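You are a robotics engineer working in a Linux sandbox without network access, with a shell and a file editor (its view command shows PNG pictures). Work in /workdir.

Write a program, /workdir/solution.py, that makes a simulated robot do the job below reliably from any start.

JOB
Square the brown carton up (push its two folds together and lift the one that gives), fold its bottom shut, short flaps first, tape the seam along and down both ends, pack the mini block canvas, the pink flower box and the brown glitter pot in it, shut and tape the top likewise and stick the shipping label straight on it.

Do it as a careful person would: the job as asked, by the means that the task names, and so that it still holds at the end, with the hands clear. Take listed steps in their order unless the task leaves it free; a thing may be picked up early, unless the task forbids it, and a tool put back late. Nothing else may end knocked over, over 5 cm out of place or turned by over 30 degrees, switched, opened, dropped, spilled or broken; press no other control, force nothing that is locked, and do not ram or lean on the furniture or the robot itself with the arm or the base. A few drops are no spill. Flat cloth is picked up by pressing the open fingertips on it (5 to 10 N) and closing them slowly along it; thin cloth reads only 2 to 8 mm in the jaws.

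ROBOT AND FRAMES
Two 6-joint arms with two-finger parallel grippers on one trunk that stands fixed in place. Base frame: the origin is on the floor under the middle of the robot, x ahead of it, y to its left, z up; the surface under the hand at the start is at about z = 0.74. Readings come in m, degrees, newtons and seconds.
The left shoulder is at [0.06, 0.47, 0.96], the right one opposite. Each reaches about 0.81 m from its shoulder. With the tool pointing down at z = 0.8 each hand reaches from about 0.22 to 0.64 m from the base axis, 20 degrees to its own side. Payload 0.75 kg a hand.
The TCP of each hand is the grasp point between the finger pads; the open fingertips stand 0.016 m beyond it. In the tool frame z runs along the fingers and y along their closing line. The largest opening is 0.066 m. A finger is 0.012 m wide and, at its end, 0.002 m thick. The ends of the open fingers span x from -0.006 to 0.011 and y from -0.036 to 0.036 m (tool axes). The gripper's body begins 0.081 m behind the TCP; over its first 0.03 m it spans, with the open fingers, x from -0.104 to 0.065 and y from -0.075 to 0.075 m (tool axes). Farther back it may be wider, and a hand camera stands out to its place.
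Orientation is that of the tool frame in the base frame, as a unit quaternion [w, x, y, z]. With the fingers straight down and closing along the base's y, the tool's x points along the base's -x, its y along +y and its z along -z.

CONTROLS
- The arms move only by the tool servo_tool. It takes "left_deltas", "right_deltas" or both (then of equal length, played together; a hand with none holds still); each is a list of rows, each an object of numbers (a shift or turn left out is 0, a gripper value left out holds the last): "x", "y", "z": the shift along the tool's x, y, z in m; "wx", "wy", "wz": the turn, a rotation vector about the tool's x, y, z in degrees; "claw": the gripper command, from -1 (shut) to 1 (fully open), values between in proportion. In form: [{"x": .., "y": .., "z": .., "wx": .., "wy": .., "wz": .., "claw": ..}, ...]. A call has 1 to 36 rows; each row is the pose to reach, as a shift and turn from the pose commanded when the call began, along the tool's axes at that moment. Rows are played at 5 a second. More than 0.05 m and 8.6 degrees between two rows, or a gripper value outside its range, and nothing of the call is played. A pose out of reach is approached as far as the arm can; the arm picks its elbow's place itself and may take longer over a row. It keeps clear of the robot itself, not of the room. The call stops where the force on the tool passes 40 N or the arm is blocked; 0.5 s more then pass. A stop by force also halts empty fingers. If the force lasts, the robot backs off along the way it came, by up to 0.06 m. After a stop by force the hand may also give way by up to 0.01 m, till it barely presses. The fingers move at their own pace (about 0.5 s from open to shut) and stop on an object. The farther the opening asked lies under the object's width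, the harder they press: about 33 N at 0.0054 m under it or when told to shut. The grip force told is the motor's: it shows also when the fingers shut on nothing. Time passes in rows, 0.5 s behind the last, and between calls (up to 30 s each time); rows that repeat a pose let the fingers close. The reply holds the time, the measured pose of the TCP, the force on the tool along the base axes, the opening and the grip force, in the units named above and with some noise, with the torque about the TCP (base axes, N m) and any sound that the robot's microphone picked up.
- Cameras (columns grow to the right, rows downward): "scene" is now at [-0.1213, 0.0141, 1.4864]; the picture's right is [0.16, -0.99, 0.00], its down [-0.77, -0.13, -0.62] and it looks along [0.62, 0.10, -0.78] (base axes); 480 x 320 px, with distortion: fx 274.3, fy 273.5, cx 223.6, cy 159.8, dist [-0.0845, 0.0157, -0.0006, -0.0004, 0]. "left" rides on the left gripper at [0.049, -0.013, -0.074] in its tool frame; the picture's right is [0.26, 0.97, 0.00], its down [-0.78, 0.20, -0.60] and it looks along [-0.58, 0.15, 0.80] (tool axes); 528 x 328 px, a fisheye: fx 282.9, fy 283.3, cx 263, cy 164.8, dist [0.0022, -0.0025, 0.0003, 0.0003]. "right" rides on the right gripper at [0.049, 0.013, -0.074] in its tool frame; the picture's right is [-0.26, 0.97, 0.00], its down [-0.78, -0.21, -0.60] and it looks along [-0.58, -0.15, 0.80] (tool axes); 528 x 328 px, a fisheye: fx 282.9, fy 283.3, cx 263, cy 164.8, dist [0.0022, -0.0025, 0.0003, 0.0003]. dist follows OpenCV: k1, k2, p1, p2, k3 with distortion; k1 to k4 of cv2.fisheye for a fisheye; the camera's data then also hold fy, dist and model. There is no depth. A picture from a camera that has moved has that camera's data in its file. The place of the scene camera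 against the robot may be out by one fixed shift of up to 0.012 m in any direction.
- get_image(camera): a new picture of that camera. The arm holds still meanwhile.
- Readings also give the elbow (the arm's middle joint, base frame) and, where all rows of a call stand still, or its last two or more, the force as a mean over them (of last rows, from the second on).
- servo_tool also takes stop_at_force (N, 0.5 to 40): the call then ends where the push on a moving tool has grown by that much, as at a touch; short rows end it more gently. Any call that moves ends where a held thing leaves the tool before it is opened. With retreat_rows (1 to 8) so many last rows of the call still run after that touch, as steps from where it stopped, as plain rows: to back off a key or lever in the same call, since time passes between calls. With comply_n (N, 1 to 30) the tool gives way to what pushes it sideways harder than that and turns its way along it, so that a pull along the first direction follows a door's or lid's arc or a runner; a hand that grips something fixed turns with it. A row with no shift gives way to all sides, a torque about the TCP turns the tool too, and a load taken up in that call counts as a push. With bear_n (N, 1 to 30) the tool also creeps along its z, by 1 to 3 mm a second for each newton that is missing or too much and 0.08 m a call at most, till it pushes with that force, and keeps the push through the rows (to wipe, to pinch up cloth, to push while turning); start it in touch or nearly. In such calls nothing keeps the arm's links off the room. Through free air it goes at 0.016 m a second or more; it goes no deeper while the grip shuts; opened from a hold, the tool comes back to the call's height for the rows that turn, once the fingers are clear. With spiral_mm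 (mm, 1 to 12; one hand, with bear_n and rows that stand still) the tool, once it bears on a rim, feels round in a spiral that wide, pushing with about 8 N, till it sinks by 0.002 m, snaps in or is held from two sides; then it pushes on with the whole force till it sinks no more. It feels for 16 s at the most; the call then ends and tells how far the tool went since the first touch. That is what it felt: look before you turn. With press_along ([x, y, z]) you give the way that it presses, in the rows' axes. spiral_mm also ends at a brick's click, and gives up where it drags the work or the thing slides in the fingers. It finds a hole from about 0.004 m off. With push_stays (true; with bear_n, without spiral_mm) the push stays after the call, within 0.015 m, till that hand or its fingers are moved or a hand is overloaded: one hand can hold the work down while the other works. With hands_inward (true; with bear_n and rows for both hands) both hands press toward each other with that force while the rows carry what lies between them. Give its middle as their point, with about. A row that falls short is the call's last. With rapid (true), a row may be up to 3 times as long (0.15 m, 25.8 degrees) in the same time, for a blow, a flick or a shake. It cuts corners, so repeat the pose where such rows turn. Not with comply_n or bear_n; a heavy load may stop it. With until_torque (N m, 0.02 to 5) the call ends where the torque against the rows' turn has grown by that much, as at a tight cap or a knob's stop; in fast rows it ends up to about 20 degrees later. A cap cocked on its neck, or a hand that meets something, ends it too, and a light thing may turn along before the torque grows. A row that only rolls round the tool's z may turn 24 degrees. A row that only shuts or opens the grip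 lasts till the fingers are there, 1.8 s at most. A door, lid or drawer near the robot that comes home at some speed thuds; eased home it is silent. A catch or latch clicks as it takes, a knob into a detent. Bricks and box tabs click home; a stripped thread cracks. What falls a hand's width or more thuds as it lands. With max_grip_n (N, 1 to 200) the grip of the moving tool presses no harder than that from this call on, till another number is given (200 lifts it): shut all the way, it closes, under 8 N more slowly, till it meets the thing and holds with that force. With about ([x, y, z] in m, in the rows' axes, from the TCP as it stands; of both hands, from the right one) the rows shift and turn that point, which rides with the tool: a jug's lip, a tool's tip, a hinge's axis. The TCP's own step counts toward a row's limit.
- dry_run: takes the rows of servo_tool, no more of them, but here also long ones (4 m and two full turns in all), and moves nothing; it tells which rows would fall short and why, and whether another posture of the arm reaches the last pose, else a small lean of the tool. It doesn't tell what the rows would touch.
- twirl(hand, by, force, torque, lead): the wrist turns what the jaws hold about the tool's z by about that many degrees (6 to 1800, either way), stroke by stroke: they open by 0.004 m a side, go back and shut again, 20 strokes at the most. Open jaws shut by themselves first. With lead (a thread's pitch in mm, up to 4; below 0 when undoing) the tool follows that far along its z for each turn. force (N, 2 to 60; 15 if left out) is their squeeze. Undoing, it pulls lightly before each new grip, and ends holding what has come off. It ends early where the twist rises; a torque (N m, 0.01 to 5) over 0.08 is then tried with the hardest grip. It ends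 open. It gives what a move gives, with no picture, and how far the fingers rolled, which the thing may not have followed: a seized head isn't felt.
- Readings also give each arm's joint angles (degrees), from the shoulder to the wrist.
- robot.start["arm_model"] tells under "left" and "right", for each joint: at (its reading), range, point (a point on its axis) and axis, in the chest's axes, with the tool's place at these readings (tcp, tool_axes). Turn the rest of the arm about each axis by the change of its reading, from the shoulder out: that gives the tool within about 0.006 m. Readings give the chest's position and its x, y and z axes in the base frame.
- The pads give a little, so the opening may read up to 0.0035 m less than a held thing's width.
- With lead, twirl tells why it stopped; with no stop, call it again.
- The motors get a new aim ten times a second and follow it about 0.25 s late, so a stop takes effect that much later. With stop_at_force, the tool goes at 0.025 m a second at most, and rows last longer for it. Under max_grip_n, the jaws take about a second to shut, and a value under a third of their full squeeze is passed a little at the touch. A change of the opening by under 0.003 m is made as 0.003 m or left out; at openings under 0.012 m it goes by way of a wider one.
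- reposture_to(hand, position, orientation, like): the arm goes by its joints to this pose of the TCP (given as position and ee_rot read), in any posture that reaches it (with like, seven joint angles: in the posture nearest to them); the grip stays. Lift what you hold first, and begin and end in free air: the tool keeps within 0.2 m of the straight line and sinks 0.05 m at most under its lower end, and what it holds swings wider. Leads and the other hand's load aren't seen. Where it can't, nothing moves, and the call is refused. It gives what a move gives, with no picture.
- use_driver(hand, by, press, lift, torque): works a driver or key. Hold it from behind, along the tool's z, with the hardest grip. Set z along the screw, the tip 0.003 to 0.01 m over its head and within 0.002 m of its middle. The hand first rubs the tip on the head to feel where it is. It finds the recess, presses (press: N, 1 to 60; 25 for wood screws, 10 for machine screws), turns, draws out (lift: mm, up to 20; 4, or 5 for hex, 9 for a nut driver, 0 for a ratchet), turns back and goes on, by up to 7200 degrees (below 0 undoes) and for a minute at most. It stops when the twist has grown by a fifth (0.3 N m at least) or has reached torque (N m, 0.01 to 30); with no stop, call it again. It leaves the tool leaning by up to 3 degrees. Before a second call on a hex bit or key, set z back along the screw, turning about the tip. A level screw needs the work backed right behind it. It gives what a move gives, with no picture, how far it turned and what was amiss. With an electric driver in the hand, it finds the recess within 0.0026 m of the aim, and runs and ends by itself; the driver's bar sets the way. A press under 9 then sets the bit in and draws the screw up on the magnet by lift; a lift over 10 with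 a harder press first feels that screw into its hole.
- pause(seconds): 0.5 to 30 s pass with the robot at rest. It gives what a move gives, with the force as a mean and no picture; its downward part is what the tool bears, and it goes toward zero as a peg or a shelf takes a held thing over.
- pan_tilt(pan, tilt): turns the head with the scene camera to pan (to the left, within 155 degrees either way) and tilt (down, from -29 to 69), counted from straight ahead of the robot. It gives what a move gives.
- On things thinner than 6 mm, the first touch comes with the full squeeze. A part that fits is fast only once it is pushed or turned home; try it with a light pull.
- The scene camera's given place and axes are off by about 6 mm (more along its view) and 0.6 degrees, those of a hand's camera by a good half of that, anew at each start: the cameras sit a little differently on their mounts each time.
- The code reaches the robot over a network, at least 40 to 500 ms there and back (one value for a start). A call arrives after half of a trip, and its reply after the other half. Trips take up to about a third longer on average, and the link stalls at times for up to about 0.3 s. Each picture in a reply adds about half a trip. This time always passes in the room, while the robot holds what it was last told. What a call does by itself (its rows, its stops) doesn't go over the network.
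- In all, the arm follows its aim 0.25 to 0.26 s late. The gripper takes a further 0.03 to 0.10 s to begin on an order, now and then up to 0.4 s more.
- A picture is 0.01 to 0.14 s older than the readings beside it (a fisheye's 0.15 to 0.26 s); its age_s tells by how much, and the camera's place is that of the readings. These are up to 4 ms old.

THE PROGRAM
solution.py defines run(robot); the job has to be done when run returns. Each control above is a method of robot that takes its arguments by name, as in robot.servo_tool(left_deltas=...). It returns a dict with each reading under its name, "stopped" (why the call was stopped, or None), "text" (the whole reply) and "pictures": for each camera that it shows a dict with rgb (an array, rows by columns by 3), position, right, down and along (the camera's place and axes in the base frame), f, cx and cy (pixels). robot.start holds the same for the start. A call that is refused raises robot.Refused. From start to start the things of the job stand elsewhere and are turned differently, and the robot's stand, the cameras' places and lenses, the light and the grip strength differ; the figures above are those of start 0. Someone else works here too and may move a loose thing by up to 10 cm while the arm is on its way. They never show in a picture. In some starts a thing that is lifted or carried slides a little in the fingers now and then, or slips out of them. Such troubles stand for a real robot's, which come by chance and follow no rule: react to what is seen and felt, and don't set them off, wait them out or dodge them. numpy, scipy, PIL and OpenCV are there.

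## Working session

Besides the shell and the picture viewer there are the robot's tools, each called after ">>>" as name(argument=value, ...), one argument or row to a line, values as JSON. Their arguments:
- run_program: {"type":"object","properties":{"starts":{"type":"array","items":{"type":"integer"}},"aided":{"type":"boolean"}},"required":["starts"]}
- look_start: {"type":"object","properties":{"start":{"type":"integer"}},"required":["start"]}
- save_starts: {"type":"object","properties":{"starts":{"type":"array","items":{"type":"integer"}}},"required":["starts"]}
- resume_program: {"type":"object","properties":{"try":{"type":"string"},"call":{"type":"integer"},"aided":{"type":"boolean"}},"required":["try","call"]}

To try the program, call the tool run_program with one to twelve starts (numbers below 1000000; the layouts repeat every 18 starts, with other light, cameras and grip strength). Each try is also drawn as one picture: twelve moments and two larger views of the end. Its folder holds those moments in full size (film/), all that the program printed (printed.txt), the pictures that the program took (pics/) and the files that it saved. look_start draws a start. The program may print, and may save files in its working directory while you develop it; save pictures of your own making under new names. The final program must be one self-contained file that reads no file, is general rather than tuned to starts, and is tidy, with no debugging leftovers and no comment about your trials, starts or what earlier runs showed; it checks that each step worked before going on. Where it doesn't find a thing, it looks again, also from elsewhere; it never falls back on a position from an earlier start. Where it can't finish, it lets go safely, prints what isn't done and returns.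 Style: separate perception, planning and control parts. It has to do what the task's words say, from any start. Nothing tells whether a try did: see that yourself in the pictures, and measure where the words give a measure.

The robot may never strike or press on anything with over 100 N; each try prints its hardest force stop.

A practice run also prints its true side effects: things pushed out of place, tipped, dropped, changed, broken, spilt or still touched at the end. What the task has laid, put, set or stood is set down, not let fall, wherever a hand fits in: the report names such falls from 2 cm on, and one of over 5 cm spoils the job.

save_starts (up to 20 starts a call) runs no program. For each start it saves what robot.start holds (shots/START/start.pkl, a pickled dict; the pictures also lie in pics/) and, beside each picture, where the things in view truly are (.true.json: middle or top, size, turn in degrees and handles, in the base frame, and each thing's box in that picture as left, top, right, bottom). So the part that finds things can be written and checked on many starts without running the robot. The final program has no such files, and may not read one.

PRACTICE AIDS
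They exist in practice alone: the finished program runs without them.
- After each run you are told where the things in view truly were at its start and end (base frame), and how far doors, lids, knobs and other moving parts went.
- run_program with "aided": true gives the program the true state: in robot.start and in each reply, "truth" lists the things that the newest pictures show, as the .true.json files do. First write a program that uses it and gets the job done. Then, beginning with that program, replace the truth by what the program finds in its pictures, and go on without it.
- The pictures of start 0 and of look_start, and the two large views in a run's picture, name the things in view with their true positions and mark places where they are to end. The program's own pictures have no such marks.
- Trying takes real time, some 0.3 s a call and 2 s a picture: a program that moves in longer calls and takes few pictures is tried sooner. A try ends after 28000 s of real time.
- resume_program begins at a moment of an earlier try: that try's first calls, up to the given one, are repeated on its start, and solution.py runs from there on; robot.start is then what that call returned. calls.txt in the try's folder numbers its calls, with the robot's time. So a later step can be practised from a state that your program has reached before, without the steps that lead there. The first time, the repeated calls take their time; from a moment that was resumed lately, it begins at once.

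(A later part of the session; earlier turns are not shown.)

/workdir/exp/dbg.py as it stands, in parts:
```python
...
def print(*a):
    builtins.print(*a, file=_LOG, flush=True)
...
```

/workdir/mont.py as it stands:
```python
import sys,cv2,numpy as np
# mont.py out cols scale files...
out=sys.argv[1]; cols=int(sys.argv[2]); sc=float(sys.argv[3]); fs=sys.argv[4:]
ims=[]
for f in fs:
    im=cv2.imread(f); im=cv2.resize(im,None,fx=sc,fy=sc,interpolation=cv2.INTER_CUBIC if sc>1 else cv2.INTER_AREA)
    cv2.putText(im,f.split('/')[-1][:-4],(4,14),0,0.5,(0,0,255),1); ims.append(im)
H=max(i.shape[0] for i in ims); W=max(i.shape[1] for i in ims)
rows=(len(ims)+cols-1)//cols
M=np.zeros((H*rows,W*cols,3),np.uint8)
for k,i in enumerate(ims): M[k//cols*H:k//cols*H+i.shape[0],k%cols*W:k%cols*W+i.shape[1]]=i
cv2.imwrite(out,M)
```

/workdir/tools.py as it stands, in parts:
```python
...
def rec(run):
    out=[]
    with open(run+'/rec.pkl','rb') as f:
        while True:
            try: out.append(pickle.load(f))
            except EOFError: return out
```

```bash
cd /workdir && cat src/base.py src/bot.py
```

```text
import copy
import math
import numpy as np
import cv2
from scipy.spatial.transform import Rotation as Rot
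from scipy.optimize import least_squares

HANDS = ("left", "right")
SIDE = {"left": 1.0, "right": -1.0}
X, Y, Z = np.eye(3)


def vec(*a):
    return np.array(a, float)


def unit(v):
    v = np.asarray(v, float)
    return v / (np.linalg.norm(v) + 1e-12)


def rot(axis, deg):
    return cv2.Rodrigues(unit(axis) * math.radians(deg))[0]


def rotvec(R):
    return Rot.from_matrix(R).as_rotvec()


def from_rotvec(w):
    return cv2.Rodrigues(np.asarray(w, float))[0]


def wrap(deg, period=360.0):
    return (deg + period / 2) % period - period / 2


def heading(deg):
    return vec(math.cos(math.radians(deg)), math.sin(math.radians(deg)), 0)


def frame(z, y):
    """Tool axes with the fingers along z, closing as nearly along y as they can."""
    z = unit(z)
    y = unit(np.asarray(y, float) - z * np.dot(y, z))
    return np.column_stack([np.cross(y, z), y, z])


def tool(yaw, lean=0.0, roll=0.0):
    """Fingers leaning from straight down towards the heading yaw, rolled about themselves."""
    return rot(Z, yaw) @ rot(Y, -lean) @ np.diag([-1.0, 1.0, -1.0]) @ rot(Z, roll)


class Kin:
    """Kinematics of one arm; joints are waist, shoulder, elbow, forearm roll, wrist bend, wrist roll."""
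    UPPER, FORE, HAND = vec(0.05955, 0, 0.3), 0.3, 0.1998
    LOW = vec(-175, -104, 2, -175, -105, -175)
    HIGH = vec(175, 70, 178, 175, 126, 175)
    TOOL = np.array([[0, 0, 1.0], [0, 1, 0], [-1, 0, 0]])

    def __init__(self, hand):
        self.s = SIDE[hand]
        self.shoulder = vec(0.06, 0.47 * self.s, 0.96)

    def chain(self, q):
        s = self.s
        R0 = rot(Z, -s * q[0])
        R1 = R0 @ rot(Y, q[1])
        elbow = self.shoulder + R1 @ self.UPPER
        R2 = R1 @ rot(Y, q[2] - 90)
        wrist = elbow + R2[:, 0] * self.FORE
        R3 = R2 @ rot(X, -s * q[3])
        R4 = R3 @ rot(Y, q[4])
        R5 = R4 @ rot(X, -s * q[5])
        axes = [-s * Z, R0[:, 1], R0[:, 1], -s * R2[:, 0], R3[:, 1], -s * R4[:, 0]]
        points = [self.shoulder, self.shoulder, elbow, wrist, wrist, wrist]
        return wrist + R5[:, 0] * self.HAND, R5 @ self.TOOL, np.array(points), np.array(axes)

    def fk(self, q):
        return self.chain(q)[:2]

    def jacobian(self, q):
        p, _, points, axes = self.chain(q)
        return np.vstack([np.cross(axes, p - points).T, axes.T])

    def ik(self, p, R, near=None):
        """Joint angles for a pose, and by how many degrees they stay inside their ranges."""
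        s = self.s
        w = p - R[:, 2] * self.HAND - self.shoulder
        r, d, a = math.hypot(w[0], w[1]), np.linalg.norm(w), np.linalg.norm(self.UPPER)
        off = math.degrees(math.atan2(self.UPPER[0], self.UPPER[2]))
        c1 = (a * a + d * d - self.FORE ** 2) / (2 * a * d)
        c2 = (d * d - a * a - self.FORE ** 2) / (2 * a * self.FORE)
        q0 = -s * math.degrees(math.atan2(w[1], w[0]))
        q1 = math.degrees(math.atan2(r, w[2]) - math.acos(np.clip(c1, -1, 1))) - off
        q2 = math.degrees(math.acos(np.clip(c2, -1, 1))) + off
        M = (rot(Z, -s * q0) @ rot(Y, q1 + q2 - 90)).T @ R @ self.TOOL.T
        b = math.degrees(math.acos(np.clip(M[0, 0], -1, 1)))
        a3 = math.degrees(math.atan2(M[1, 0], -M[2, 0]))
        a5 = math.degrees(math.atan2(M[0, 1], M[0, 2]))
        options = [vec(q0, q1, q2, wrap(-s * a3 + k), b * (1 - k / 90), wrap(-s * a5 + k)) for k in (0, 180)]
        if near is None:
            q = min(options, key=lambda o: abs(o[3]))
        else:
            for o in options:
                o[[3, 5]] = near[[3, 5]] + wrap(o[[3, 5]] - near[[3, 5]])
            q = min(options, key=lambda o: np.abs(o - near).sum())
        return q, self.margin(q) - 500 * max(0.0, c2 - 1)

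    def margin(self, q):
        return min((q - self.LOW).min(), (self.HIGH - q).min(), q[2] - 20)

    def weight(self, q):
        """The torque of the arm's own weight on each joint."""
        p, _, points, axes = self.chain(q)
        links = [(0.8, (points[1] + points[2]) / 2, 2), (0.7, (points[2] + points[3]) / 2, 4), (0.9, (points[3] + p) / 2, 5)]
        return sum((np.cross(c - points, -9.81 * m * Z) * axes).sum(1) * (np.arange(6) < n) for m, c, n in links)


class View:
    """One picture with its lens and place."""

    def __init__(self, pic):
        self.rgb = np.asarray(pic["rgb"])
        self.p = np.array(pic["position"], float)
        u, _, vt = np.linalg.svd(np.column_stack([pic["right"], pic["down"], pic["along"]]))
        self.R = u @ vt
        self.f = vec(pic["f"], pic.get("fy", pic["f"]))
        self.c = vec(pic["cx"], pic["cy"])
        self.dist = np.array(pic.get("dist", np.zeros(5)), float)
        self.fisheye = pic.get("model") == "fisheye"

    def placed(self, p, R):
        view = copy.copy(self)
        view.p, view.R = p, R
        return view

    def moved(self, x):
        """The same picture with the camera shifted by x[:3] and turned by x[3:] (base axes)."""
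        return self.placed(self.p + x[:3], from_rotvec(x[3:]) @ self.R)

    def on_hand(self, kin, q, offset, mount):
        """The same picture from a hand whose joints and camera mount are off by so much."""
        (p0, R0), (p, R) = kin.fk(q), kin.fk(q + offset)
        return self.placed(p + R @ (R0.T @ (self.p - p0) + mount[:3]), R @ from_rotvec(mount[3:]) @ R0.T @ self.R)

    def project(self, P):
        P = np.asarray(P, float)
        c = (P.reshape(-1, 3) - self.p) @ self.R
        k = self.dist
        if self.fisheye:
            r = np.hypot(c[:, 0], c[:, 1]) + 1e-12
            t = np.arctan2(r, c[:, 2])
            t2 = t * t
            xy = c[:, :2] * (t * (1 + t2 * (k[0] + t2 * (k[1] + t2 * (k[2] + t2 * k[3])))) / r)[:, None]
        else:
            x, y = (c[:, :2] / np.maximum(c[:, 2:], 1e-3)).T
            r2 = np.minimum(x * x + y * y, 2.5)
            g = 1 + r2 * (k[0] + r2 * (k[1] + r2 * k[4]))
            xy = np.column_stack([x * g + 2 * k[2] * x * y + k[3] * (r2 + 2 * x * x),
                                  y * g + k[2] * (r2 + 2 * y * y) + 2 * k[3] * x * y])
        return (xy * self.f + self.c).reshape(P.shape[:-1] + (2,))

    def rays(self, uv):
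        uv = np.asarray(uv, float)
        K = np.array([[self.f[0], 0, self.c[0]], [0, self.f[1], self.c[1]], [0, 0, 1]])
        pts = uv.reshape(-1, 1, 2)
        undo = cv2.fisheye.undistortPoints if self.fisheye else cv2.undistortPoints
        xy = undo(pts, K, self.dist).reshape(-1, 2)
        d = np.column_stack([xy, np.ones(len(xy))]) @ self.R.T
        return (d / np.linalg.norm(d, axis=1, keepdims=True)).reshape(uv.shape[:-1] + (3,))

    def on_plane(self, uv, level, normal=Z):
        d = self.rays(uv)
        return self.p + d * ((level - self.p @ normal) / (d @ normal))[..., None]
class Unreachable(Exception):
    pass


class Bot:
    """Moves the hands through true poses in the base frame, keeping track of what was last commanded."""
    GIVE = vec(0.25, 0.33, 0.33, 1.0, 1.0, 1.0)
    SAG = vec(0, 0.156, 0.12, 0.6, 0.45, 0)
    FRICTION = vec(0.17, 0.08, 0.33, 0.15, 0.17, 0.12)
    LOADED_FRICTION = vec(0, 0.1, 0, 0, 0, 0)

    def __init__(self, robot):
        self.robot = robot
        self.now = dict(robot.start)
        self.kin = {h: Kin(h) for h in HANDS}
        self.offset = {h: np.zeros(6) for h in HANDS}
        self.mount = {h: np.zeros(6) for h in HANDS}
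        self.head = np.zeros(6)
        self.command, self.goal, self.slide = {}, {}, {}
        for h in HANDS:
            self.resync(h)

    def told(self, hand):
        w, x, y, z = self.now[hand + "_ee_rot"]
        return np.array(self.now[hand + "_position"], float), Rot.from_quat([x, y, z, w]).as_matrix()

    def joints(self, hand):
        near = np.array(self.now[hand + "_joint angles"], float)[[0, 1, 3, 4, 5, 6]]
        q = self.kin[hand].ik(*self.told(hand), near)[0]
        return q if np.abs(q - near).max() < 0.5 else near

    def read(self, hand):
        return self.kin[hand].fk(self.joints(hand) + self.offset[hand])

    def force(self, hand):
        return np.array(self.now[hand + "_ft_force"], float)

    def gap(self, hand):
        return self.now[hand + "_finger_gap"]

    def sag(self, hand, q):
        return self.SAG * self.kin[hand].weight(q)

    def resync(self, hand):
        """Works out the commanded joint angles from the readings and the load on the motors."""
        q = self.joints(hand)
        _, _, points, axes = self.kin[hand].chain(q)
        load = np.r_[np.cross(axes, points[3] - points)[:3] @ self.force(hand), axes[3:] @ self.now[hand + "_ft_torque"]]
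        self.command[hand] = q - self.GIVE * load - self.sag(hand, q)
        self.goal[hand], self.slide[hand] = q, np.zeros(6)

    def aimed_joints(self, hand):
        return self.goal[hand] + self.offset[hand]

    def commands(self, hand, track):
        """For each row: the joint command that makes up for sag and friction, its goal and the way the joints slide."""
        last, slide, out = self.goal[hand], self.slide[hand], []
        for q, _ in track:
            q = q - self.offset[hand]
            weight = self.kin[hand].weight(q)
            slide, last = np.clip(slide + (q - last) / 0.2, -1, 1), q
            out.append((q - self.SAG * weight + slide * (self.FRICTION + self.LOADED_FRICTION * abs(weight)), q, slide))
        return out

    def aim(self, hand):
        return self.kin[hand].fk(self.aimed_joints(hand))

    def call(self, name, **arguments):
        self.now.update(getattr(self.robot, name)(**arguments))

    def look(self, camera):
        self.call("get_image", camera=camera)
        view = View(self.now["pictures"][camera])
        if camera == "scene":
            return view.moved(self.head)
        return view.on_hand(self.kin[camera], self.joints(camera), self.offset[camera], self.mount[camera])

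    def play(self, tracks, **options):
        """tracks: hand -> (true joint angles, claw) for each row. Returns why it stopped, or None."""
        commands = {h: self.commands(h, t) for h, t in tracks.items()}
        poses = {h: [self.kin[h].fk(c[0]) for c in commands[h]] for h in tracks}
        n, i = len(next(iter(tracks.values()))), 0
        while i < n:
            j = min(n, i + 36)
            origin = {h: self.kin[h].fk(self.command[h]) for h in tracks}
            for h in tracks:
                j = next((k for k in range(i + 1, j) if np.linalg.norm(rotvec(origin[h][1].T @ poses[h][k][1])) > 2.0), j)
            rows = {h + "_deltas": [] for h in tracks}
            for h, (p0, R0) in origin.items():
                for (p, R), (_, claw) in zip(poses[h][i:j], tracks[h][i:j]):
                    values = np.r_[R0.T @ (p - p0), np.degrees(rotvec(R0.T @ R))]
                    row = dict(zip(("x", "y", "z", "wx", "wy", "wz"), map(float, values)))
                    if claw is not None:
                        row["claw"] = float(claw)
                    rows[h + "_deltas"].append(row)
            self.call("servo_tool", **rows, **options)
            if self.now["stopped"]:
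                for h in tracks:
                    self.resync(h)
                return self.now["stopped"]
            for h in tracks:
                self.command[h], self.goal[h], self.slide[h] = commands[h][j - 1]
            i = j
        return None

    def solve(self, hand, pose, near):
        q, margin = self.kin[hand].ik(*pose, near)
        if self.kin[hand].margin(q - self.offset[hand]) < 1.0 or margin < -8:
            raise Unreachable(f"the {hand} hand does not reach {np.round(pose[0], 3)} (joints {np.round(q)})")
        return q

    def move(self, step=0.027, turn=6.0, claw=None, hold=0, options=None, **ways):
        """ways: hand -> pose or list of poses, joined by straight lines; both hands pass their n-th poses together.
        A pose may carry a third item, the claw to have there."""
        ways = {h: [self.aim(h)] + (w if isinstance(w, list) else [w]) for h, w in ways.items()}
        tracks = {h: [] for h in ways}
        last = {h: self.aimed_joints(h) for h in ways}
        for k in range(1, len(next(iter(ways.values())))):
            legs = {h: (w[k - 1], w[k][0] - w[k - 1][0], rotvec(w[k - 1][1].T @ w[k][1])) for h, w in ways.items()}
            n = max(1, *(math.ceil(max(np.linalg.norm(d) / step, np.degrees(np.linalg.norm(w)) / turn) - 0.02)
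                         for _, d, w in legs.values()))
            for h, (a, d, w) in legs.items():
                for t in np.arange(1, n + 1) / n:
                    last[h] = self.solve(h, (a[0] + d * t, a[1] @ from_rotvec(w * t)), last[h])
                    tracks[h].append((last[h], ways[h][k][2] if len(ways[h][k]) > 2 else claw.get(h) if isinstance(claw, dict) else claw))
        for track in tracks.values():
            track += [track[-1]] * hold
        return self.play(tracks, **(options or {}))

    def grip(self, hand, claw, rows=3, **options):
        return self.play({hand: [(self.aimed_joints(hand), claw)] * rows}, **options)

    def posture(self, hand, poses):
        """Joint angles at the first pose from which all the poses can be passed best, and their margin."""
        kin, best = self.kin[hand], []
        first = kin.ik(*poses[0][:2])[0]
        for q in (first, vec(*first[:3], wrap(first[3] + 180), -first[4], wrap(first[5] + 180))):
            track, worst = [q], 1e3
            for a, b in zip(poses[:1] + poses, poses):
                w = rotvec(a[1].T @ b[1])
                n = 1 + int(max(np.linalg.norm(b[0] - a[0]) / 0.04, np.linalg.norm(w) / 0.17))
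                for t in np.arange(1, n + 1) / n:
                    q, margin = kin.ik(a[0] + (b[0] - a[0]) * t, a[1] @ from_rotvec(w * t), track[-1])
                    worst = min(worst, margin, 45 - np.abs(q - track[-1]).max())
                    track.append(q)
            best.append((min(worst, 15) - 0.01 * np.abs(track[1] - self.aimed_joints(hand)).max(), worst, track[1]))
        _, margin, q = max(best, key=lambda o: o[0])
        return q, margin

    def travel(self, claw=None, **goals):
        """Goes by the joints, through free air, to these joint angles."""
        starts, n = {h: self.aimed_joints(h) for h in goals}, 2
        for h, q in goals.items():
            poses = [self.kin[h].fk(starts[h] + (q - starts[h]) * t) for t in np.linspace(0, 1, 21)]
            for a, b in zip(poses, poses[1:]):
                n = max(n, 20 * np.linalg.norm(b[0] - a[0]) / 0.04, 20 * np.degrees(np.linalg.norm(rotvec(a[1].T @ b[1]))) / 7.5)
            n = max(n, np.abs(q - starts[h]).max() / 8)
        n = math.ceil(n)
        return self.play({h: [(starts[h] + (q - starts[h]) * k / n, claw.get(h) if isinstance(claw, dict) else claw)
                              for k in range(1, n + 1)] for h, q in goals.items()})

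    def approach(self, claw=None, **ways):
        """Travels to the first poses of these ways, in postures that suit the whole of them."""
        goals = {}
        for h, poses in ways.items():
            goals[h], margin = self.posture(h, poses)
            if margin < 0:
                raise Unreachable(f"the {h} hand cannot go its way from {np.round(poses[0][0], 3)} ({margin:.0f})")
        return self.travel(claw, **goals)
```

```bash
cd /workdir && cat exp/dbg.py exp/gun.py exp/box.py exp/e13.py exp/e14.py exp/e15.py exp/e16.py; cat t.sh show.sh sim.py; tail -5 runs/035*/calls.txt
```

```text
import pickle, builtins
np.set_printoptions(precision=3, suppress=True, linewidth=200)
_LOG = open("log.txt", "w")
def print(*a):
    builtins.print(*a, file=_LOG, flush=True)
def st(b, tag="", hands=HANDS):
    s = f"[{tag}] t={b.now['time']} n={getattr(b.robot,'n',0)}" + (f" STOP={b.now['stopped'][:90]}" if b.now['stopped'] else "")
    for h in hands:
        p, R = b.read(h); a = b.aim(h)
        s += f" | {h[0]} p{p} e{np.round((p-a[0])*1000)} r{np.round(np.degrees(rotvec(R@a[1].T)),1)} F{b.force(h)} g{b.gap(h)}"
    print(s)
def tr(b, keys=("carton",)):
    out = []
    for t in b.now.get("truth", []):
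        if any(k in t["name"] for k in keys) and 'leaflet' not in t['name'] and 'inside' not in t['name']:
            n = t["name"].replace("brown carton", "").replace(" flap","").replace("bottom","B").replace("top","T")
            if "now" in t: out.append(f"{n}={t['now']:.0f}")
            else: out.append(f"{n}@{t.get('centre', t.get('top'))} y{t.get('yaw')} t{t.get('tilt')}")
    print("   ", ";".join(sorted(out)))
def truth(b, name):
    for t in b.now.get("truth", []):
        if t["name"] == name: return t
class Rec:
    """wraps the robot, records all replies"""
    def __init__(self, robot):
        self.r = robot; self.start = robot.start; self.Refused = robot.Refused; self.log = []; self.bot = None
        self.f = open("rec.pkl", "wb"); self.n = 0
        pickle.dump(("start", {}, robot.start), self.f)
    def __getattr__(self, name):
        fn = getattr(self.r, name)
        def call(**k):
            out = fn(**k); self.n += 1
            pickle.dump((name, k, out), self.f); self.f.flush()
            return out
        return call
    def note(self, *a):
        pickle.dump(("note", {}, a), self.f); self.f.flush()

CAL={0:{'left':[1.68,0.79,-0.61,-5.86,0.04,-0.13,-2.79,2.72,3.59,-0.51,-0.17,-0.01],'right':[0.4,0.65,-1.22,-1.56,2.09,4.56,0.28,2.88,1.43,0.19,0.01,0]},
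9:{'left':[-0.91,-0.98,1.13,2.56,-0.78,0.87,-2.02,-0.87,-0.46,0.02,-0.24,0.01],'right':[0.63,-0.28,0.62,-1.14,-1.45,-2.31,-4.31,0.33,-2.78,-0.19,0.05,-0.02]}}
def mkbot(robot,start=9):
    b=Bot(Rec(robot))
    for h in HANDS:
        x=np.array(CAL[start][h]); b.offset[h]=x[:6]; b.mount[h]=np.r_[x[6:9]/1000,np.radians(x[9:])]
    return b
def see(b,*cams,keys=("carton",)):
    T={}
    for c in cams:
        b.look(c); T.update({t['name']:t for t in b.now.get('truth',[])})
    b.now['truth']=list(T.values()); tr(b,keys)
def snd(b):
    for l in b.now['text'].split('\n'):
        if not l.startswith(('left','right','chest','head','time','truth')): print('   TXT',l[:200])
def tip(p,R,off): return (p-R@vec(*off),R)
def ang(b,cam='scene'):
    b.look(cam); c=truth(b,'brown carton'); w=truth(b,'brown carton left wall') or truth(b,'brown carton back wall')
    print('    wall',w and w['now'],c and (c['centre'],c['yaw'],c['tilt'])); return w and (w['now'] if 'left' in w['name'] else 180-w['now'])
_play=Bot.play
def _logged(self,tracks,**o):
    s=_play(self,tracks,**o)
    if not s and hasattr(self.robot,'note'):
        for h in tracks: self.robot.note('joint',h,self.command[h],self.goal[h],self.slide[h],self.joints(h),self.force(h),self.gap(h))
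    return s
Bot.play=_logged
ROLLER=vec(.140,-.051,0); GRIP=vec(-.04,-.0175,-.009); GLEAN=35
def gunpose(roller,back,tilt,gz):
    """tool pose: roller at given point; back = travel direction, gz = roller axis (towards the hand)"""
    gz=unit(gz); gx0=-unit(back); G=np.column_stack([gx0,np.cross(gz,gx0),gz])@rot(Z,-tilt)
    return roller+G@(GRIP-ROLLER), G@tool(0,GLEAN)
def campose(h,eye,at,roll=0):
    d=unit(at-eye); s=SIDE[h]
    yaw=math.degrees(math.atan2(d[1],d[0])); lean=math.degrees(math.acos(-d[2]))
    R=tool(yaw,lean,roll); c=unit(vec(-.42,.14*s,.9)); ax=np.cross(c,Z)
    R=R@rot(ax,math.degrees(math.acos(c[2])))
    return eye-R@vec(.049,-.013*s,-.074),R
def takegun(b,c=vec(.464,-.511,.769),yaw=10,lift=.15):
    G=rot(Z,yaw); h=c+G@GRIP; R=tool(yaw,GLEAN)
    b.move(right=(h+Z*.08,R),claw=0.6)
    b.move(right=(h,R),step=.015,hold=2)
    b.grip('right',-1,4)
    b.move(right=(h+Z*lift,R),step=.01); st(b,'lift',['right'])
LOCAL={'':(0,-.08175,0),' back wall':(0,.08175,0),' left wall':(.11175,0,0),' right wall':(-.11175,0,0)}
PIV={}
for e,u in (('bottom',-1),('top',1)):
    PIV.update({f' front {e} flap':(0,-.08175,u*.0555),f' back {e} flap':(0,.08175,u*.0555),f' left {e} flap':(.11175,0,u*.052),f' right {e} flap':(-.11175,0,u*.052)})
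def truebox(b,cams=('scene',),keys=('carton',)):
    T={}
    for c in cams:
        b.look(c); T.update({t['name']:t for t in b.now.get('truth',[])})
    A,B=[],[]; s=''
    for n,t in sorted(T.items()):
        k=n.replace('brown carton','')
        if k in LOCAL: A.append(LOCAL[k]); B.append(t['centre'])
        if k in PIV: A.append(PIV[k]); B.append(t['pivot'])
        if 'now' in t: s+=f" {''.join(w[0] if w!='bottom' else 'B' for w in k.split())}={t['now']:.0f}"
    A,B=np.array(A),np.array(B)
    M=Rot.align_vectors(B-B.mean(0),A-A.mean(0))[0].as_matrix(); c=B.mean(0)-M@A.mean(0)
    print('    box',c,'a',M[:,0],'u',M[:,2],'res',round(np.abs(A@M.T+c-B).max(),4),s, [t for n,t in T.items() if 'tape' in n and 'gun' not in n])
    b.now['truth']=list(T.values())
    return c,M
claw=lambda g: g/.033-1
def square(b,A,e,goal,ge):
    """A: middle of the left fold; e: direction to the right fold"""
    gl,gr=.005,.0155
    OL,OR=(.002,-gl/2-.002,.014),(.002,gr/2+.002,.014)
    yaw=lambda e: math.degrees(math.atan2(e[1],e[0]))+90
    L=lambda A,e,d,z,lean=30: tip(vec(*(A+e*d)[:2],z),rot(Z,yaw(e))@rot(X,-lean)@tool(0),OL)
    RR=lambda A,e,d,z,lean=30: tip(vec(*(A+e*d)[:2],z),rot(Z,yaw(e))@rot(X,lean)@tool(0),OR)
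    def arc(A,e,th,push,lean=30,radial=False):
        a=math.radians(th); p=vec(.22+.16*math.cos(a),.16*math.sin(a)); p=p-unit(p-vec(.22*radial,0))*push
        return RR(A,e,p[0],.7435+p[1],lean)
    b.move(left=L(A,e,-.01,.80),right=RR(A,e,.39,.80),claw={'left':claw(gl),'right':claw(gr)})
    b.move(left=L(A,e,-.007,.7465),right=RR(A,e,.387,.7495),step=.015,hold=2); st(b,'down')
    b.move(left=L(A,e,.008,.7465),right=RR(A,e,.355,.7505),step=.004,hold=2); st(b,'sq'); ang(b)
    b.move(left=[L(A,e,.008,.7465)]*2,right=[RR(A,e,.352,.765),RR(A,e,.35,.785)],step=.005,hold=2); st(b,'lift')
    assert ang(b)>6
    l,r=[],[]
    for th in np.arange(20,96,5):
        t=np.clip((th-30)/50,0,1); At=A+(goal-A)*t; et=unit(e+(ge-e)*t)
        l.append(L(At,et,.004,np.interp(th,[20,30,80,95],[.750,.759,.759,.754]),np.interp(th,[55,85],[30,42]))); r.append(arc(At,et,th,.012))
    b.move(left=l,right=r,step=.012,hold=2); st(b,'open')
    assert ang(b)>70
    A,e=goal,ge
    b.move(right=arc(A,e,100,.010,radial=True),step=.008)
    p,R=b.aim('left'); b.move(left=[(p-e*.04+Z*.04,R),(p-e*.16+Z*.18,R)]); ang(b)
    lean=lambda t: np.interp(t,[100,140],[30,10])
    b.move(right=[arc(A,e,t,.008,lean(t),True) for t in np.arange(100,141,4)],step=.012,hold=3); st(b,'over',['right']); ang(b)
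    b.move(right=[arc(A,e,t,-.003,lean(t),True) for t in np.arange(140,99,-4)]+[arc(A,e,90,-.03,30,True)],step=.012,hold=1); st(b,'back',['right']); ang(b)
    p,R=b.aim('right'); b.move(right=(p+e*.08+Z*.03,R))
def hug(c,M,at,side,squeeze,lean,up):
    """hand pose pressing with both open fingertips on a short wall; up: direction (in the wall) that the wrist leans to"""
    a=M[:,0]*side; z=-a*math.cos(math.radians(lean))-up*math.sin(math.radians(lean))
    y=np.cross(z,-up); R=frame(z,y)
    return c+M@vec(0,*at)+a*(.1135-squeeze)-R@vec(0,0,.014),R
def turn1(b,c,M,goal,ga):
    a=unit(M[:,0]*vec(1,1,0)); M=np.column_stack([a,Z,np.cross(a,Z)]); c=vec(c[0],c[1],.8235)
    P=lambda c,M,sq,lean=20: {h:hug(c,M,(.015,0),SIDE[h],sq,lean,M[:,1]) for h in HANDS}
    dy=math.degrees(math.atan2(np.cross(a,ga)[2],a@ga))
    way=[P(c+Z*.06,M,-.05),P(c,M,-.02),P(c,M,.012)]
    for t in np.linspace(0,1,10):
        Mt=rot(Z,dy*t)@rot(a,90*t)@M; ct=c+(goal-c)*t; ct[2]=.74+.03+.0835*abs(Mt[2,1])+.1355*abs(Mt[2,2])
        way.append(P(ct,Mt,.012,20*(1-t)))
    ct[2]=.8755; way+=[P(ct,Mt,.012,0),P(ct,Mt,-.02,0),P(ct+Z*.03,Mt,-.06,0)]
    W=lambda i,j: {h:[w[h] for w in way[i:j]] for h in HANDS}
    b.approach(claw=1,**W(0,99)); st(b,'appr')
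    b.move(**W(1,2),hold=1); b.move(**W(2,3),step=.006,hold=2); st(b,'hug'); truebox(b)
    b.move(**W(3,4),step=.01); st(b,'lift'); truebox(b)
    b.move(**W(4,13),step=.02,turn=5,hold=2); st(b,'turned'); truebox(b)
    b.move(**W(13,14),step=.006,hold=2); st(b,'set'); truebox(b)
    b.move(**W(14,15),step=.008); b.move(**W(15,16)); st(b,'free')
    return truebox(b)
def hug(c,M,at,side,squeeze,x):
    """x: direction of the hand camera"""
    a=M[:,0]*side; z=unit(-a+x*(.3 if side<0 else .1)); R=frame(z,np.cross(z,x))
    return c+M@vec(0,*at)+a*(.1135-squeeze)-R@vec(.002,0,.016),R
def run(robot):
    b=mkbot(robot); robot=b.robot
    c,M=truebox(b); goal=vec(.40,-.17,0); ga=heading(110)
    a=unit(M[:,0]*vec(1,1,0)); M=np.column_stack([a,Z,np.cross(a,Z)]); c=vec(c[0],c[1]-.004,.8235)
    P=lambda c,M,sq: {h:hug(c,M,(.035,0),SIDE[h],sq,M[:,2]) for h in HANDS}
    dy=math.degrees(math.atan2(np.cross(a,ga)[2],a@ga)); S=.018
    way=[P(c+Z*.06,M,-.05),P(c,M,-.02),P(c,M,S)]
    for t in np.linspace(0,1,10):
        Mt=rot(Z,dy*t)@rot(a,90*t)@M; ct=c+(goal-c)*t; ct[2]=.74+.03+.0835*abs(Mt[2,1])+.1355*abs(Mt[2,2])
        way.append(P(ct,Mt,S))
    ct[2]=.8755; way+=[P(ct,Mt,S),P(ct,Mt,-.02),P(ct+Z*.03,Mt,-.06)]
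    W=lambda i,j: {h:[w[h] for w in way[i:j]] for h in HANDS}
    b.approach(claw=1,**W(0,99)); st(b,'appr')
    b.move(**W(1,2),hold=1); b.move(**W(2,3),step=.006,hold=2); st(b,'hug'); truebox(b)
    b.move(**W(3,4),step=.01); st(b,'lift'); truebox(b)
    b.call('pause',seconds=5); truebox(b)
    b.move(**W(4,8),step=.02,turn=5,hold=2); st(b,'half'); truebox(b)
    b.move(**W(8,13),step=.02,turn=5,hold=2); st(b,'turned'); truebox(b)
    b.move(**W(13,14),step=.006,hold=2); st(b,'set'); truebox(b)
    b.move(**W(14,15),step=.008); b.move(**W(15,16)); st(b,'free')
    truebox(b)
def run(robot):
    b=mkbot(robot); robot=b.robot
    c,M=truebox(b); a=unit(M[:,0]*vec(1,1,0)); n=np.cross(Z,a); hd=math.degrees(math.atan2(a[1],a[0]))
    H=.8755+.052
    def P(h,th,r=.035,lean=35,off=.002):
        s=SIDE[h]; t=math.radians(th); d=-a*s*math.sin(t)+Z*math.cos(t); o=a*s*math.cos(t)+Z*math.sin(t)
        p=vec(c[0],c[1],H)+a*s*.11175+d*r+o*off
        return tip(p,tool(hd+90+90*s,lean),(np.interp(th,[20,70],[-.003,.0065]),0,.016))
    both=lambda f: {h:f(h) for h in HANDS}
    b.approach(claw=1,**both(lambda h:[P(h,0,.062,45,.03),P(h,45),P(h,90),P(h,140,.03,30)])); st(b,'appr')
    for t0 in (0,15,30,60):
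        b.move(**both(lambda h:[P(h,t,.062,45) for t in range(t0,t0+max(15,min(t0,30))+1,5)]),step=.01,hold=2); st(b,t0); truebox(b)
    b.move(**both(lambda h:[P(h,t,.062,45) for t in range(90,9,-10)]),step=.01,hold=2); st(b,'rel'); truebox(b)
    for top in (115,140,155):
        rr=lambda t: np.interp(t,[60,120],[.06,.034]); ll=lambda t:np.interp(t,[90,135,155],[45,30,22])
        b.move(**both(lambda h:[P(h,t,rr(t),ll(t)) for t in list(range(25,top,10))+[top]]),step=.01,hold=2); st(b,top); truebox(b)
        b.move(**both(lambda h:[P(h,t,rr(t),ll(t)) for t in range(top,19,-10)]),step=.01,hold=2); st(b,'rel'); truebox(b)
def run(robot):
    b=mkbot(robot); robot=b.robot
    c,M=truebox(b); a=unit(M[:,0]*vec(1,1,0)); f=np.cross(a,Z); hd=math.degrees(math.atan2(a[1],a[0]))
    H=.8755+.0555; o=vec(c[0],c[1],H)
    def P(h,th,r=.062,off=.002):
        s=SIDE[h]; t=math.radians(th); d=-f*s*math.sin(t)+Z*math.cos(t); out=f*s*math.cos(t)+Z*math.sin(t)
        p=o+f*s*.08175+d*r+out*off
        if h=='right': return tip(p+a*.02,tool(hd-90,45),(np.interp(th,[20,70],[-.003,.0065]),0,.016))
        return tip(p+a*.03,tool(hd+180-12,62),(0.003,0,.014))
    both=lambda f: {h:f(h) for h in HANDS}
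    b.move(right=(b.aim('right')[0]-a*.12+Z*.04,b.aim('right')[1]))
    up=lambda P,d: (P[0]+d,P[1])
    b.approach(claw={'left':-1,'right':1},left=[up(P('left',0,.062,.035),a*.09+Z*.03),P('left',0,.062,.035),P('left',90)],right=[up(P('right',0,.062,.04),Z*.05),P('right',0),P('right',90)]); st(b,'appr')
    b.move(**both(lambda h:P(h,0,.062,.03))); st(b,'ready'); truebox(b)
    for t0 in (0,15,30,45,60,75):
        b.move(**both(lambda h:[P(h,t) for t in range(t0,t0+16,5)]),step=.01,hold=2); st(b,t0+15); truebox(b)
        if b.now['stopped']: return
    b.move(**both(lambda h:P(h,98)),step=.01,hold=2); st(b,98); truebox(b)
    b.move(**both(lambda h:[P(h,t) for t in range(90,19,-10)]),step=.01,hold=2); st(b,'rel'); truebox(b)
def run(robot):
    b=mkbot(robot); robot=b.robot
    c,M=truebox(b); a=unit(M[:,0]*vec(1,1,0)); f=np.cross(a,Z); hd=math.degrees(math.atan2(a[1],a[0]))
    H=.8755+.052; o=vec(c[0],c[1],H)
    b.move(**{h:(b.aim(h)[0]+a*SIDE[h]*(.15 if h=='left' else .02)+Z*.06,b.aim(h)[1]) for h in HANDS})
    for s,wait in ((-1,0),(1,10)):
        R=tool(hd-90,8)
        P=lambda g,z: (*tip(o+a*s*(.11175+.005-g/2)+f*.01+Z*z,R,(.002,0,.015)),claw(g) if g>.006 else -1)
        b.approach(claw=1,right=[P(.066,.10),P(.066,-.028),P(.006,-.028)]); st(b,'appr',['right'])
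        b.move(right=P(.066,.03)); b.move(right=P(.066,-.03),step=.01,hold=2); st(b,'down',['right']); truebox(b)
        b.move(right=[P(g,-.03) for g in np.linspace(.06,.03,5)],hold=2); st(b,'half',['right']); truebox(b)
        b.move(right=[P(g,-.03) for g in np.linspace(.024,.006,4)],hold=3); st(b,'shut',['right']); truebox(b); print(b.now['right_finger_force'])
        if wait: b.call('pause',seconds=wait)
        b.move(right=[P(g,-.025) for g in np.linspace(.015,.066,6)]+[P(.066,.03)],step=.015); st(b,'open',['right']); truebox(b)
        b.move(right=P(.066,.10))
#!/bin/bash
cd /workdir; ./build.sh exp/dbg.py exp/gun.py exp/box.py "$@"
#!/bin/bash
# show.sh [cols] [scale] [skip]: log of the last run, montage of its pictures into v/a.png
cd /workdir; R=$(ls -d runs/* | sort -t/ -k2 -n | tail -1); echo $R; cut -c1-260 $R/log.txt; tail -4 $R/printed.txt | cut -c1-200
rm -f v/a.png; python3 mont.py v/a.png ${1:-3} ${2:-1} $(ls $R/pics/*.png | tail -n +${3:-4})
"""kinematic stand-in for the robot: checks reach and row limits of a program"""
from tools import *
import runpy,os
class Fake:
    class Refused(Exception): pass
    def __init__(s,start):
        s.start=start; s.now=dict(start); s.K={h:Kin(h) for h in HANDS}; s.pose={}; s.q={}; s.t=0
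        for h in HANDS:
            s.q[h]=np.array(start[h+'_joint angles'])[[0,1,3,4,5,6]]; s.q[h]=s.q[h]-s.sag(h); s.pose[h]=s.K[h].fk(s.q[h])
    def sag(s,h): return vec(0,.156,.12,.6,.45,0)*s.K[h].weight(s.q[h])
    def out(s):
        for h in HANDS:
            q=s.q[h]+s.sag(h); p,R=s.K[h].fk(q); r=Rot.from_matrix(R).as_quat()
            s.now.update({h+'_position':list(p),h+'_ee_rot':[r[3],*r[:3]],h+'_joint angles':[q[0],q[1],0,*q[2:]],h+'_ft_force':[0,0,0],h+'_ft_torque':[0,0,0],'time':round(s.t,1)})
        return dict(s.now)
    def servo_tool(s,**k):
        for h in HANDS:
            rows=k.get(h+'_deltas')
            if not rows: continue
            p0,R0=s.pose[h]
            for r in rows:
                p=p0+R0@vec(*[r.get(a,0) for a in 'xyz']); R=R0@from_rotvec(np.radians([r.get(a,0) for a in('wx','wy','wz')]))
                assert np.linalg.norm(p-s.pose[h][0])<.05 and np.degrees(np.linalg.norm(rotvec(R@s.pose[h][1].T)))<8.6,'row too long'
                q,m=s.K[h].ik(p,R,s.q[h])
                if np.abs(q-s.q[h]).max()>25 or m<0: print('WARN',h,p.round(3),q.round(),s.q[h].round(),round(m))
                s.q[h]=q; s.pose[h]=(p,R)
            n=len(rows)
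        s.t+=n*.2+.7
        return s.out()
    def get_image(s,camera): return {'pictures':pickle.load(open('/workdir/shots/9/start.pkl','rb'))['pictures'],'truth':s.start.get('truth') or rec('/workdir/runs/024_start9')[-1][2]['truth']}
    def pause(s,**k): return s.out()
    def pan_tilt(s,**k): return s.out()
if __name__=='__main__':
    a=sys.argv[1] if len(sys.argv)>1 else '9'
    if a.isdigit(): start=pickle.load(open(f'shots/{a}/start.pkl','rb'))
    else:
        start={}
        for n,k,o in [r for r in rec(a) if r[0]!='note'][:int(sys.argv[2])+1 if len(sys.argv)>2 else None]: start.update({a:v for a,v in o.items() if a!='truth' or v})
    os.makedirs('/tmp/f',exist_ok=True); os.chdir('/tmp/f'); f=Fake(start)
    runpy.run_path('/workdir/solution.py')['run'](f); print('ok',round(f.t),'s')
99 175.3 s get_image
100 176.7 s servo_tool
101 176.8 s get_image
102 181.0 s servo_tool
103 181.2 s get_image
```

```bash
cd /workdir && cat runs/035*/log.txt | tail -12 | cut -c1-330; cat exp/e7.py | head -40; cat tools.py | head -50; python3 mont.py v/a.png 2 2 $(ls runs/035*/pics/*.png | tail -2)
```

```text
[45] t=168.6 n=10 | l p[ 0.462 -0.095  0.995] e[37. 23. 10.] r[-0.8 -1.3  3.9] F[ 19.  -11.3   1.8] g0.0 | r p[ 0.34  -0.162  0.987] e[-6.  5. -2.] r[-1.   0.4  1.1] F[-10.2  -9.    1.2] g0.0658
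    box [ 0.42  -0.163  0.877] a [-0.461  0.887 -0.003] u [ 0.001 -0.003 -1.   ] res 0.0006  bBf=23 btf=3 bw=91 fBf=33 ftf=0 lBf=105 ltf=-0 lw=89 rBf=94 rw=89 []
[60] t=170.8 n=12 | l p[ 0.457 -0.098  0.991] e[41. 23. 19.] r[-1.4 -1.7  4.4] F[12.9 -4.4  4.7] g0.0 | r p[ 0.351 -0.157  0.977] e[-7.  6. -1.] r[-0.8  0.1  1.1] F[-9.9 -8.6  4.3] g0.066
    box [ 0.42  -0.163  0.876] a [-0.454  0.891  0.001] u [-0.001  0.001 -1.   ] res 0.0006  bBf=32 btf=3 bw=90 fBf=50 ftf=-0 lBf=105 ltf=-0 lw=90 rBf=94 rw=90 []
[75] t=172.9 n=14 | l p[ 0.411 -0.126  0.961] e[ 1. -3.  3.] r[-0.6 -0.6  0.3] F[ 2.1 -3.1  7.2] g0.0 | r p[ 0.362 -0.152  0.967] e[-4.  8.  2.] r[ 0.6 -0.3  0.6] F[-5.  -1.6  8.3] g0.066
    box [ 0.425 -0.16   0.876] a [-0.456  0.89  -0.001] u [-0.001 -0.001 -1.   ] res 0.0006  bBf=80 btf=7 bw=90 fBf=65 ftf=-3 lBf=105 ltf=-0 lw=90 rBf=94 rw=90 []
[90] t=175.1 n=16 | l p[ 0.415 -0.123  0.949] e[8. 1. 7.] r[-0.8 -0.4  0.8] F[ 2.6 -1.6  8.6] g0.0 | r p[ 0.365 -0.15   0.955] e[-3.  9.  6.] r[ 1.3 -0.4  0.4] F[-0.5  3.7  9.3] g0.0658
    box [ 0.425 -0.16   0.876] a [-0.458  0.889  0.001] u [-0.002  0.    -1.   ] res 0.0007  bBf=91 btf=6 bw=90 fBf=83 ftf=-2 lBf=105 ltf=-0 lw=90 rBf=95 rw=90 []
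[98] t=176.7 n=18 | l p[ 0.41  -0.127  0.949] e[ 2. -3. 15.] r[-1.5 -0.6  0.2] F[ 2.7 -2.8 10.9] g0.0 | r p[ 0.371 -0.155  0.949] e[3. 4. 9.] r[ 0.3 -1.4  0.5] F[ 1.4  2.9 12.7] g0.066
    box [ 0.421 -0.162  0.876] a [-0.459  0.889  0.001] u [-0.001  0.    -1.   ] res 0.0007  bBf=91 btf=4 bw=90 fBf=91 ftf=1 lBf=105 ltf=-0 lw=90 rBf=103 rw=90 []
[rel] t=181.0 n=20 | l p[ 0.451 -0.11   0.993] e[ 3.  0. -6.] r[ 0.2 -0.   0.3] F[-13.2  13.8  -1.3] g0.0 | r p[ 0.321 -0.173  0.997] e[ 0.  2. -2.] r[-0.4  0.2 -0.2] F[ 5.5  9.3 -1.6] g0.066
    box [ 0.42  -0.162  0.876] a [-0.455  0.89   0.001] u [-0.001  0.001 -1.   ] res 0.0009  bBf=50 btf=2 bw=91 fBf=48 ftf=1 lBf=105 ltf=-0 lw=89 rBf=94 rw=89 []
def run(robot):
    b=mkbot(robot); robot=b.robot
    b.move(left=[(vec(.42,-.03,.80),tool(-70,40)),(vec(.47,-.08,.80),tool(-85,45))])
    b.move(left=(vec(.47,-.08,.752),tool(-85,45)),step=.015); st(b,'hold',['left'])
    y=-.22
    P=lambda x,z,t: gunpose(vec(x,y,z),-X,t,-Y)
    b.move(right=P(.55,.80,60),step=.02,turn=5); st(b,'up',['right'])
    b.move(right=P(.55,.738,60),step=.01,hold=5); st(b,f'down',['right']); snd(b)
    for x in [.52,.49,.46,.43,.40]:
        b.move(right=P(x,.738,60),step=.005,hold=2); st(b,f'x{x}',['right']); snd(b)
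    see(b,'left','scene',keys=['gun','tape'])
    b.move(right=P(.39,.81,60),step=.01,hold=2); st(b,f'raise',['right']); snd(b)
    see(b,'scene',keys=['gun','tape'])
    y=-.29
    b.move(right=P(.39,.81,135),step=.02,turn=5); st(b,f't135',['right']); snd(b)
    b.move(right=P(.39,.745,135),step=.01,hold=5); st(b,f'down',['right']); snd(b)
    see(b,'left',keys=['gun','tape'])
    b.move(right=P(.37,.745,135),step=.005,hold=2); st(b,f'pull',['right']); snd(b)
    b.move(right=P(.36,.74,90),step=.01,turn=4,hold=2); st(b,f't90',['right']); snd(b)
    b.move(right=P(.31,.74,80),step=.005,turn=4,hold=2); st(b,f'pull',['right']); snd(b)
    b.move(right=P(.31,.81,80),step=.01,hold=2); st(b,f'raise',['right']); snd(b)
    see(b,'left','scene',keys=['gun','tape'])
import sys,json,glob,pickle; sys.path.insert(0,'/workdir/src')
from base import *
np.set_printoptions(precision=4, suppress=True, linewidth=200)
def load(png):
    d=json.load(open(png[:-4]+'.json')); d['rgb']=cv2.imread(png)[:,:,::-1].copy(); return View(d)
def ortho(v,z,c,size,res=0.0005,yaw=0,grid=0.02):
    n=(np.array(size)/res).astype(int)
    a,b=np.meshgrid((np.arange(n[0])-n[0]/2)*res,-(np.arange(n[1])-n[1]/2)*res)
    P=np.array([c[0],c[1],z])+a[...,None]*heading(yaw)+b[...,None]*heading(yaw+90)
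    uv=v.project(P).astype(np.float32)
    im=cv2.remap(v.rgb[:,:,::-1],uv[...,0],uv[...,1],cv2.INTER_CUBIC)
    if grid:
        for i in range(-30,31):
            for j in range(-30,31):
                x=int(n[0]/2+i*grid/res); y=int(n[1]/2+j*grid/res)
                cv2.circle(im,(x,y),3 if i==j==0 else (2 if i%5==0 or j%5==0 else 1),(255,0,0),-1)
    return im
def last(k=-1): return sorted(glob.glob('/workdir/runs/*'),key=lambda s:(int(s.split('/')[-1].split('_')[0]),s))[k]
def rec(run):
    out=[]
    with open(run+'/rec.pkl','rb') as f:
        while True:
            try: out.append(pickle.load(f))
            except EOFError: return out
```

View /workdir/runs/035_start9/film.png

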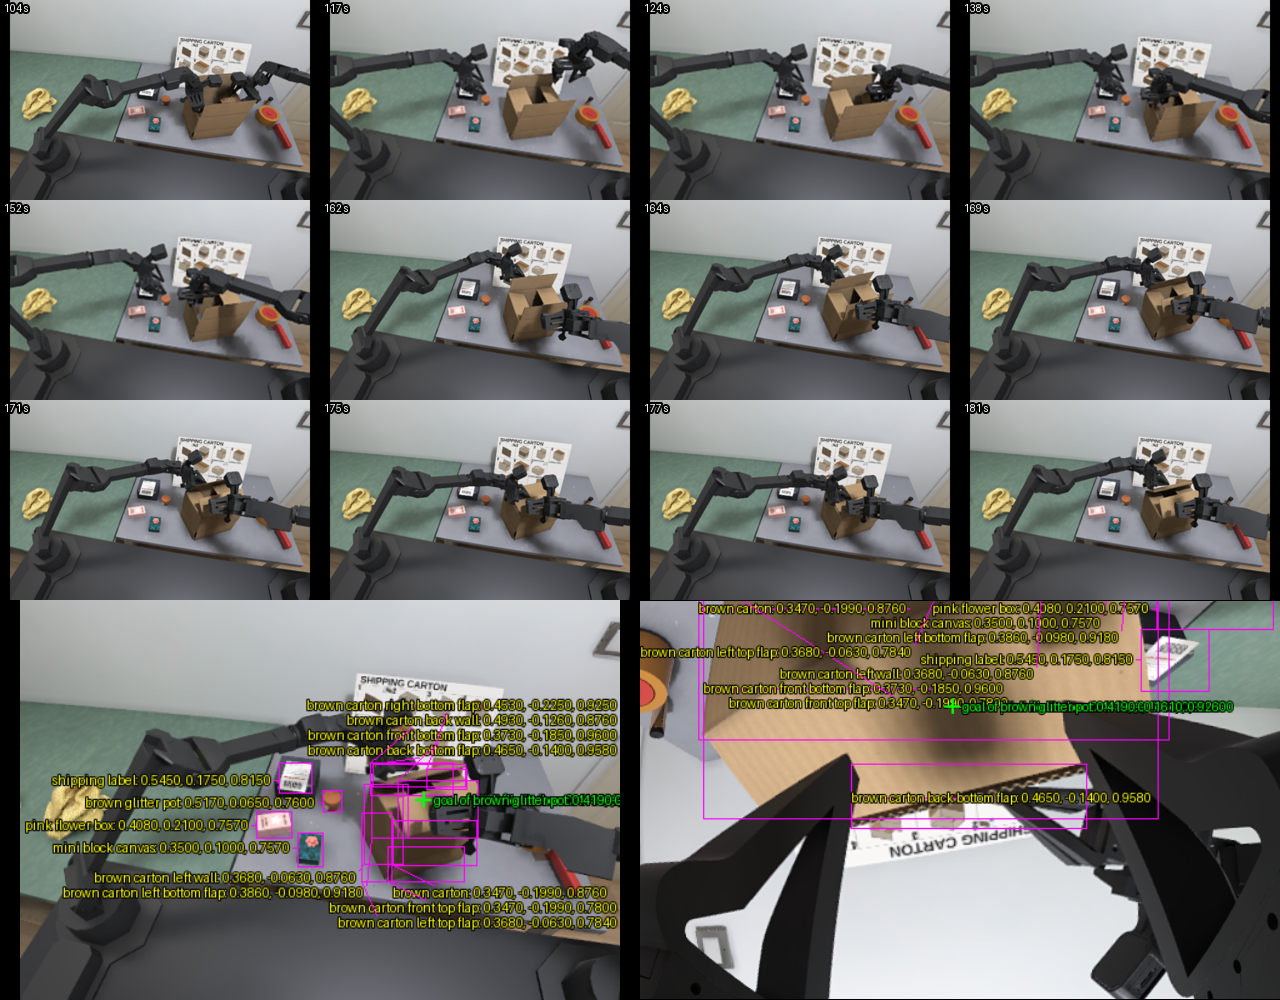

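```bash
cd /workdir && ls runs/009*/pics runs/010*/pics runs/011*/pics runs/012*/pics runs/008*/pics | grep -v json | tr '\n' ' '; ls v | tr '\n' ' '; cat runs/012*/log.txt | cut -c1-220 | tail -30
```

```text
runs/008_start9/pics: 000_left.png 000_right.png 000_scene.png 007_right.png 009_right.png 010_scene.png 013_right.png 014_scene.png 016_left.png 019_left.png 021_left.png  runs/009_start9/pics: 000_left.png 000_right.png 000_scene.png 008_right.png 011_scene.png 016_right.png 022_right.png 025_scene.png 030_right.png 036_right.png 039_scene.png 044_right.png  runs/010_start9/pics: 000_left.png 000_right.png 000_scene.png 010_right.png 012_left.png 014_scene.png 020_left.png 026_left.png 027_scene.png 029_left.png 030_scene.png 032_left.png 034_left.png 037_left.png 038_scene.png  runs/011_start9/pics: 017_left.png 025_left.png 030_left.png 031_scene.png 033_left.png 034_scene.png  runs/012_start9/pics: 026_left.png 027_scene.png 029_scene.png 033_left.png 040_left.png 041_scene.png a.png all0.png all1.png b.png lay.png s0.png [hold] t=25.3 n=2 | l p[ 0.47  -0.085  0.771] e[ 0. -5. 20.] r[-0.9 -0.8 -0.3] F[-10.1  13.6  10.1] g0.066
[up] t=27.4 n=3 | r p[ 0.486 -0.214  0.974] e[-3. -3.  1.] r[-0.3 -0.3 -0.8] F[-10.2  -1.4  -3.6] g0.0217
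[down] t=30.5 n=4 | r p[ 0.498 -0.216  0.926] e[ 9. -5. 16.] r[-0.6 -5.3  0.5] F[4.7 0.2 3.3] g0.0221
[x0.52] t=32.8 n=5 | r p[ 0.468 -0.219  0.915] e[10. -8.  4.] r[-1.1 -4.3  0.2] F[11.2  0.4 -3.4] g0.0226
[x0.49] t=35.0 n=6 | r p[ 0.441 -0.222  0.914] e[ 12. -11.   3.] r[-1.  -3.6 -0.5] F[11.7 -0.4 -5.4] g0.0231
[x0.46] t=37.4 n=7 | r p[ 0.411 -0.221  0.912] e[ 12. -10.   2.] r[-1.  -3.2 -0.5] F[12.4  0.6 -5.8] g0.0236
[x0.43] t=39.6 n=8 | r p[ 0.38  -0.218  0.91 ] e[11. -7. -0.] r[-1.1 -3.6 -0.1] F[11.7 -0.2 -4.3] g0.0238
[x0.4] t=42.0 n=9 | r p[ 0.347 -0.217  0.908] e[ 8. -6. -2.] r[-1.2 -3.2  0. ] F[ 9.6  1.6 -6.6] g0.0234
    red tape gun@[0.387, -0.228, 0.891] y-21.0 t75
[raise] t=45.2 n=12 | r p[ 0.327 -0.213  0.971] e[ -2.  -2. -12.] r[-0.8  1.  -0.6] F[  0.8   1.1 -10.9] g0.0217
    red tape gun@[0.36, -0.23, 0.948] y-35.0 t73
[t135] t=49.2 n=14 | r p[ 0.542 -0.284  0.918] e[ 1. -3.  5.] r[-0.7 -2.2  0.3] F[-17.9  -0.8  -2.4] g0.0217
[down] t=52.2 n=15 | r p[ 0.544 -0.281  0.868] e[ 3.  0. 20.] r[ 0.4 -1.6 -0.3] F[-12.4  -1.5   9.4] g0.0217
    red tape gun@[0.529, -0.3, 0.829] y-153.0 t77
[pull] t=54.5 n=17 | r p[ 0.53  -0.28   0.868] e[10.  1. 20.] r[ 2.  -3.9 -0.2] F[16.5  1.   6.7] g0.0217
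[t90] t=58.5 n=18 | r p[ 0.395 -0.283  0.916] e[ 2. -2. -4.] r[-0.5  0.1 -0.4] F[ 9.9 -0.4 -7.7] g0.0219
[pull] t=63.0 n=19 | r p[ 0.313 -0.283  0.919] e[ 2. -2. -4.] r[-0.6 -0.8 -0. ] F[ 9.7 -0.5 -7.9] g0.0217
[raise] t=65.5 n=20 | r p[ 0.309 -0.283  0.986] e[-3. -2. -7.] r[-0.6  0.4 -0.4] F[  2.6   1.2 -10.5] g0.0217
    red tape gun@[0.33, -0.305, 0.958] y-72.0 t63
```

```bash
cd /workdir && python3 mont.py v/a.png 2 1.5 runs/008_start9/pics/019_left.png runs/008_start9/pics/021_left.png runs/010_start9/pics/012_left.png runs/012_start9/pics/033_left.png; python3 - <<'E'
from tools import *
r=rec('runs/010_start9')
for t in r[0][2]['truth']:
    if 'gun' in t['name'] or 'tape' in t['name'] or 'leaf' in t['name'] or 'label' in t['name']: print(t)
E
```

```text
{'name': 'shipping label', 'centre': [0.545, 0.175, 0.815], 'size': [0.076, 0.114, 0.0], 'yaw': -90.0, 'tilt': 0, 'foot_top_z': [0.814, 0.816]}
{'name': 'label feeder', 'centre': [0.571, 0.175, 0.777], 'size': [0.12, 0.118, 0.075], 'yaw': -90.0, 'tilt': 0, 'foot_top_z': [0.74, 0.815]}
```

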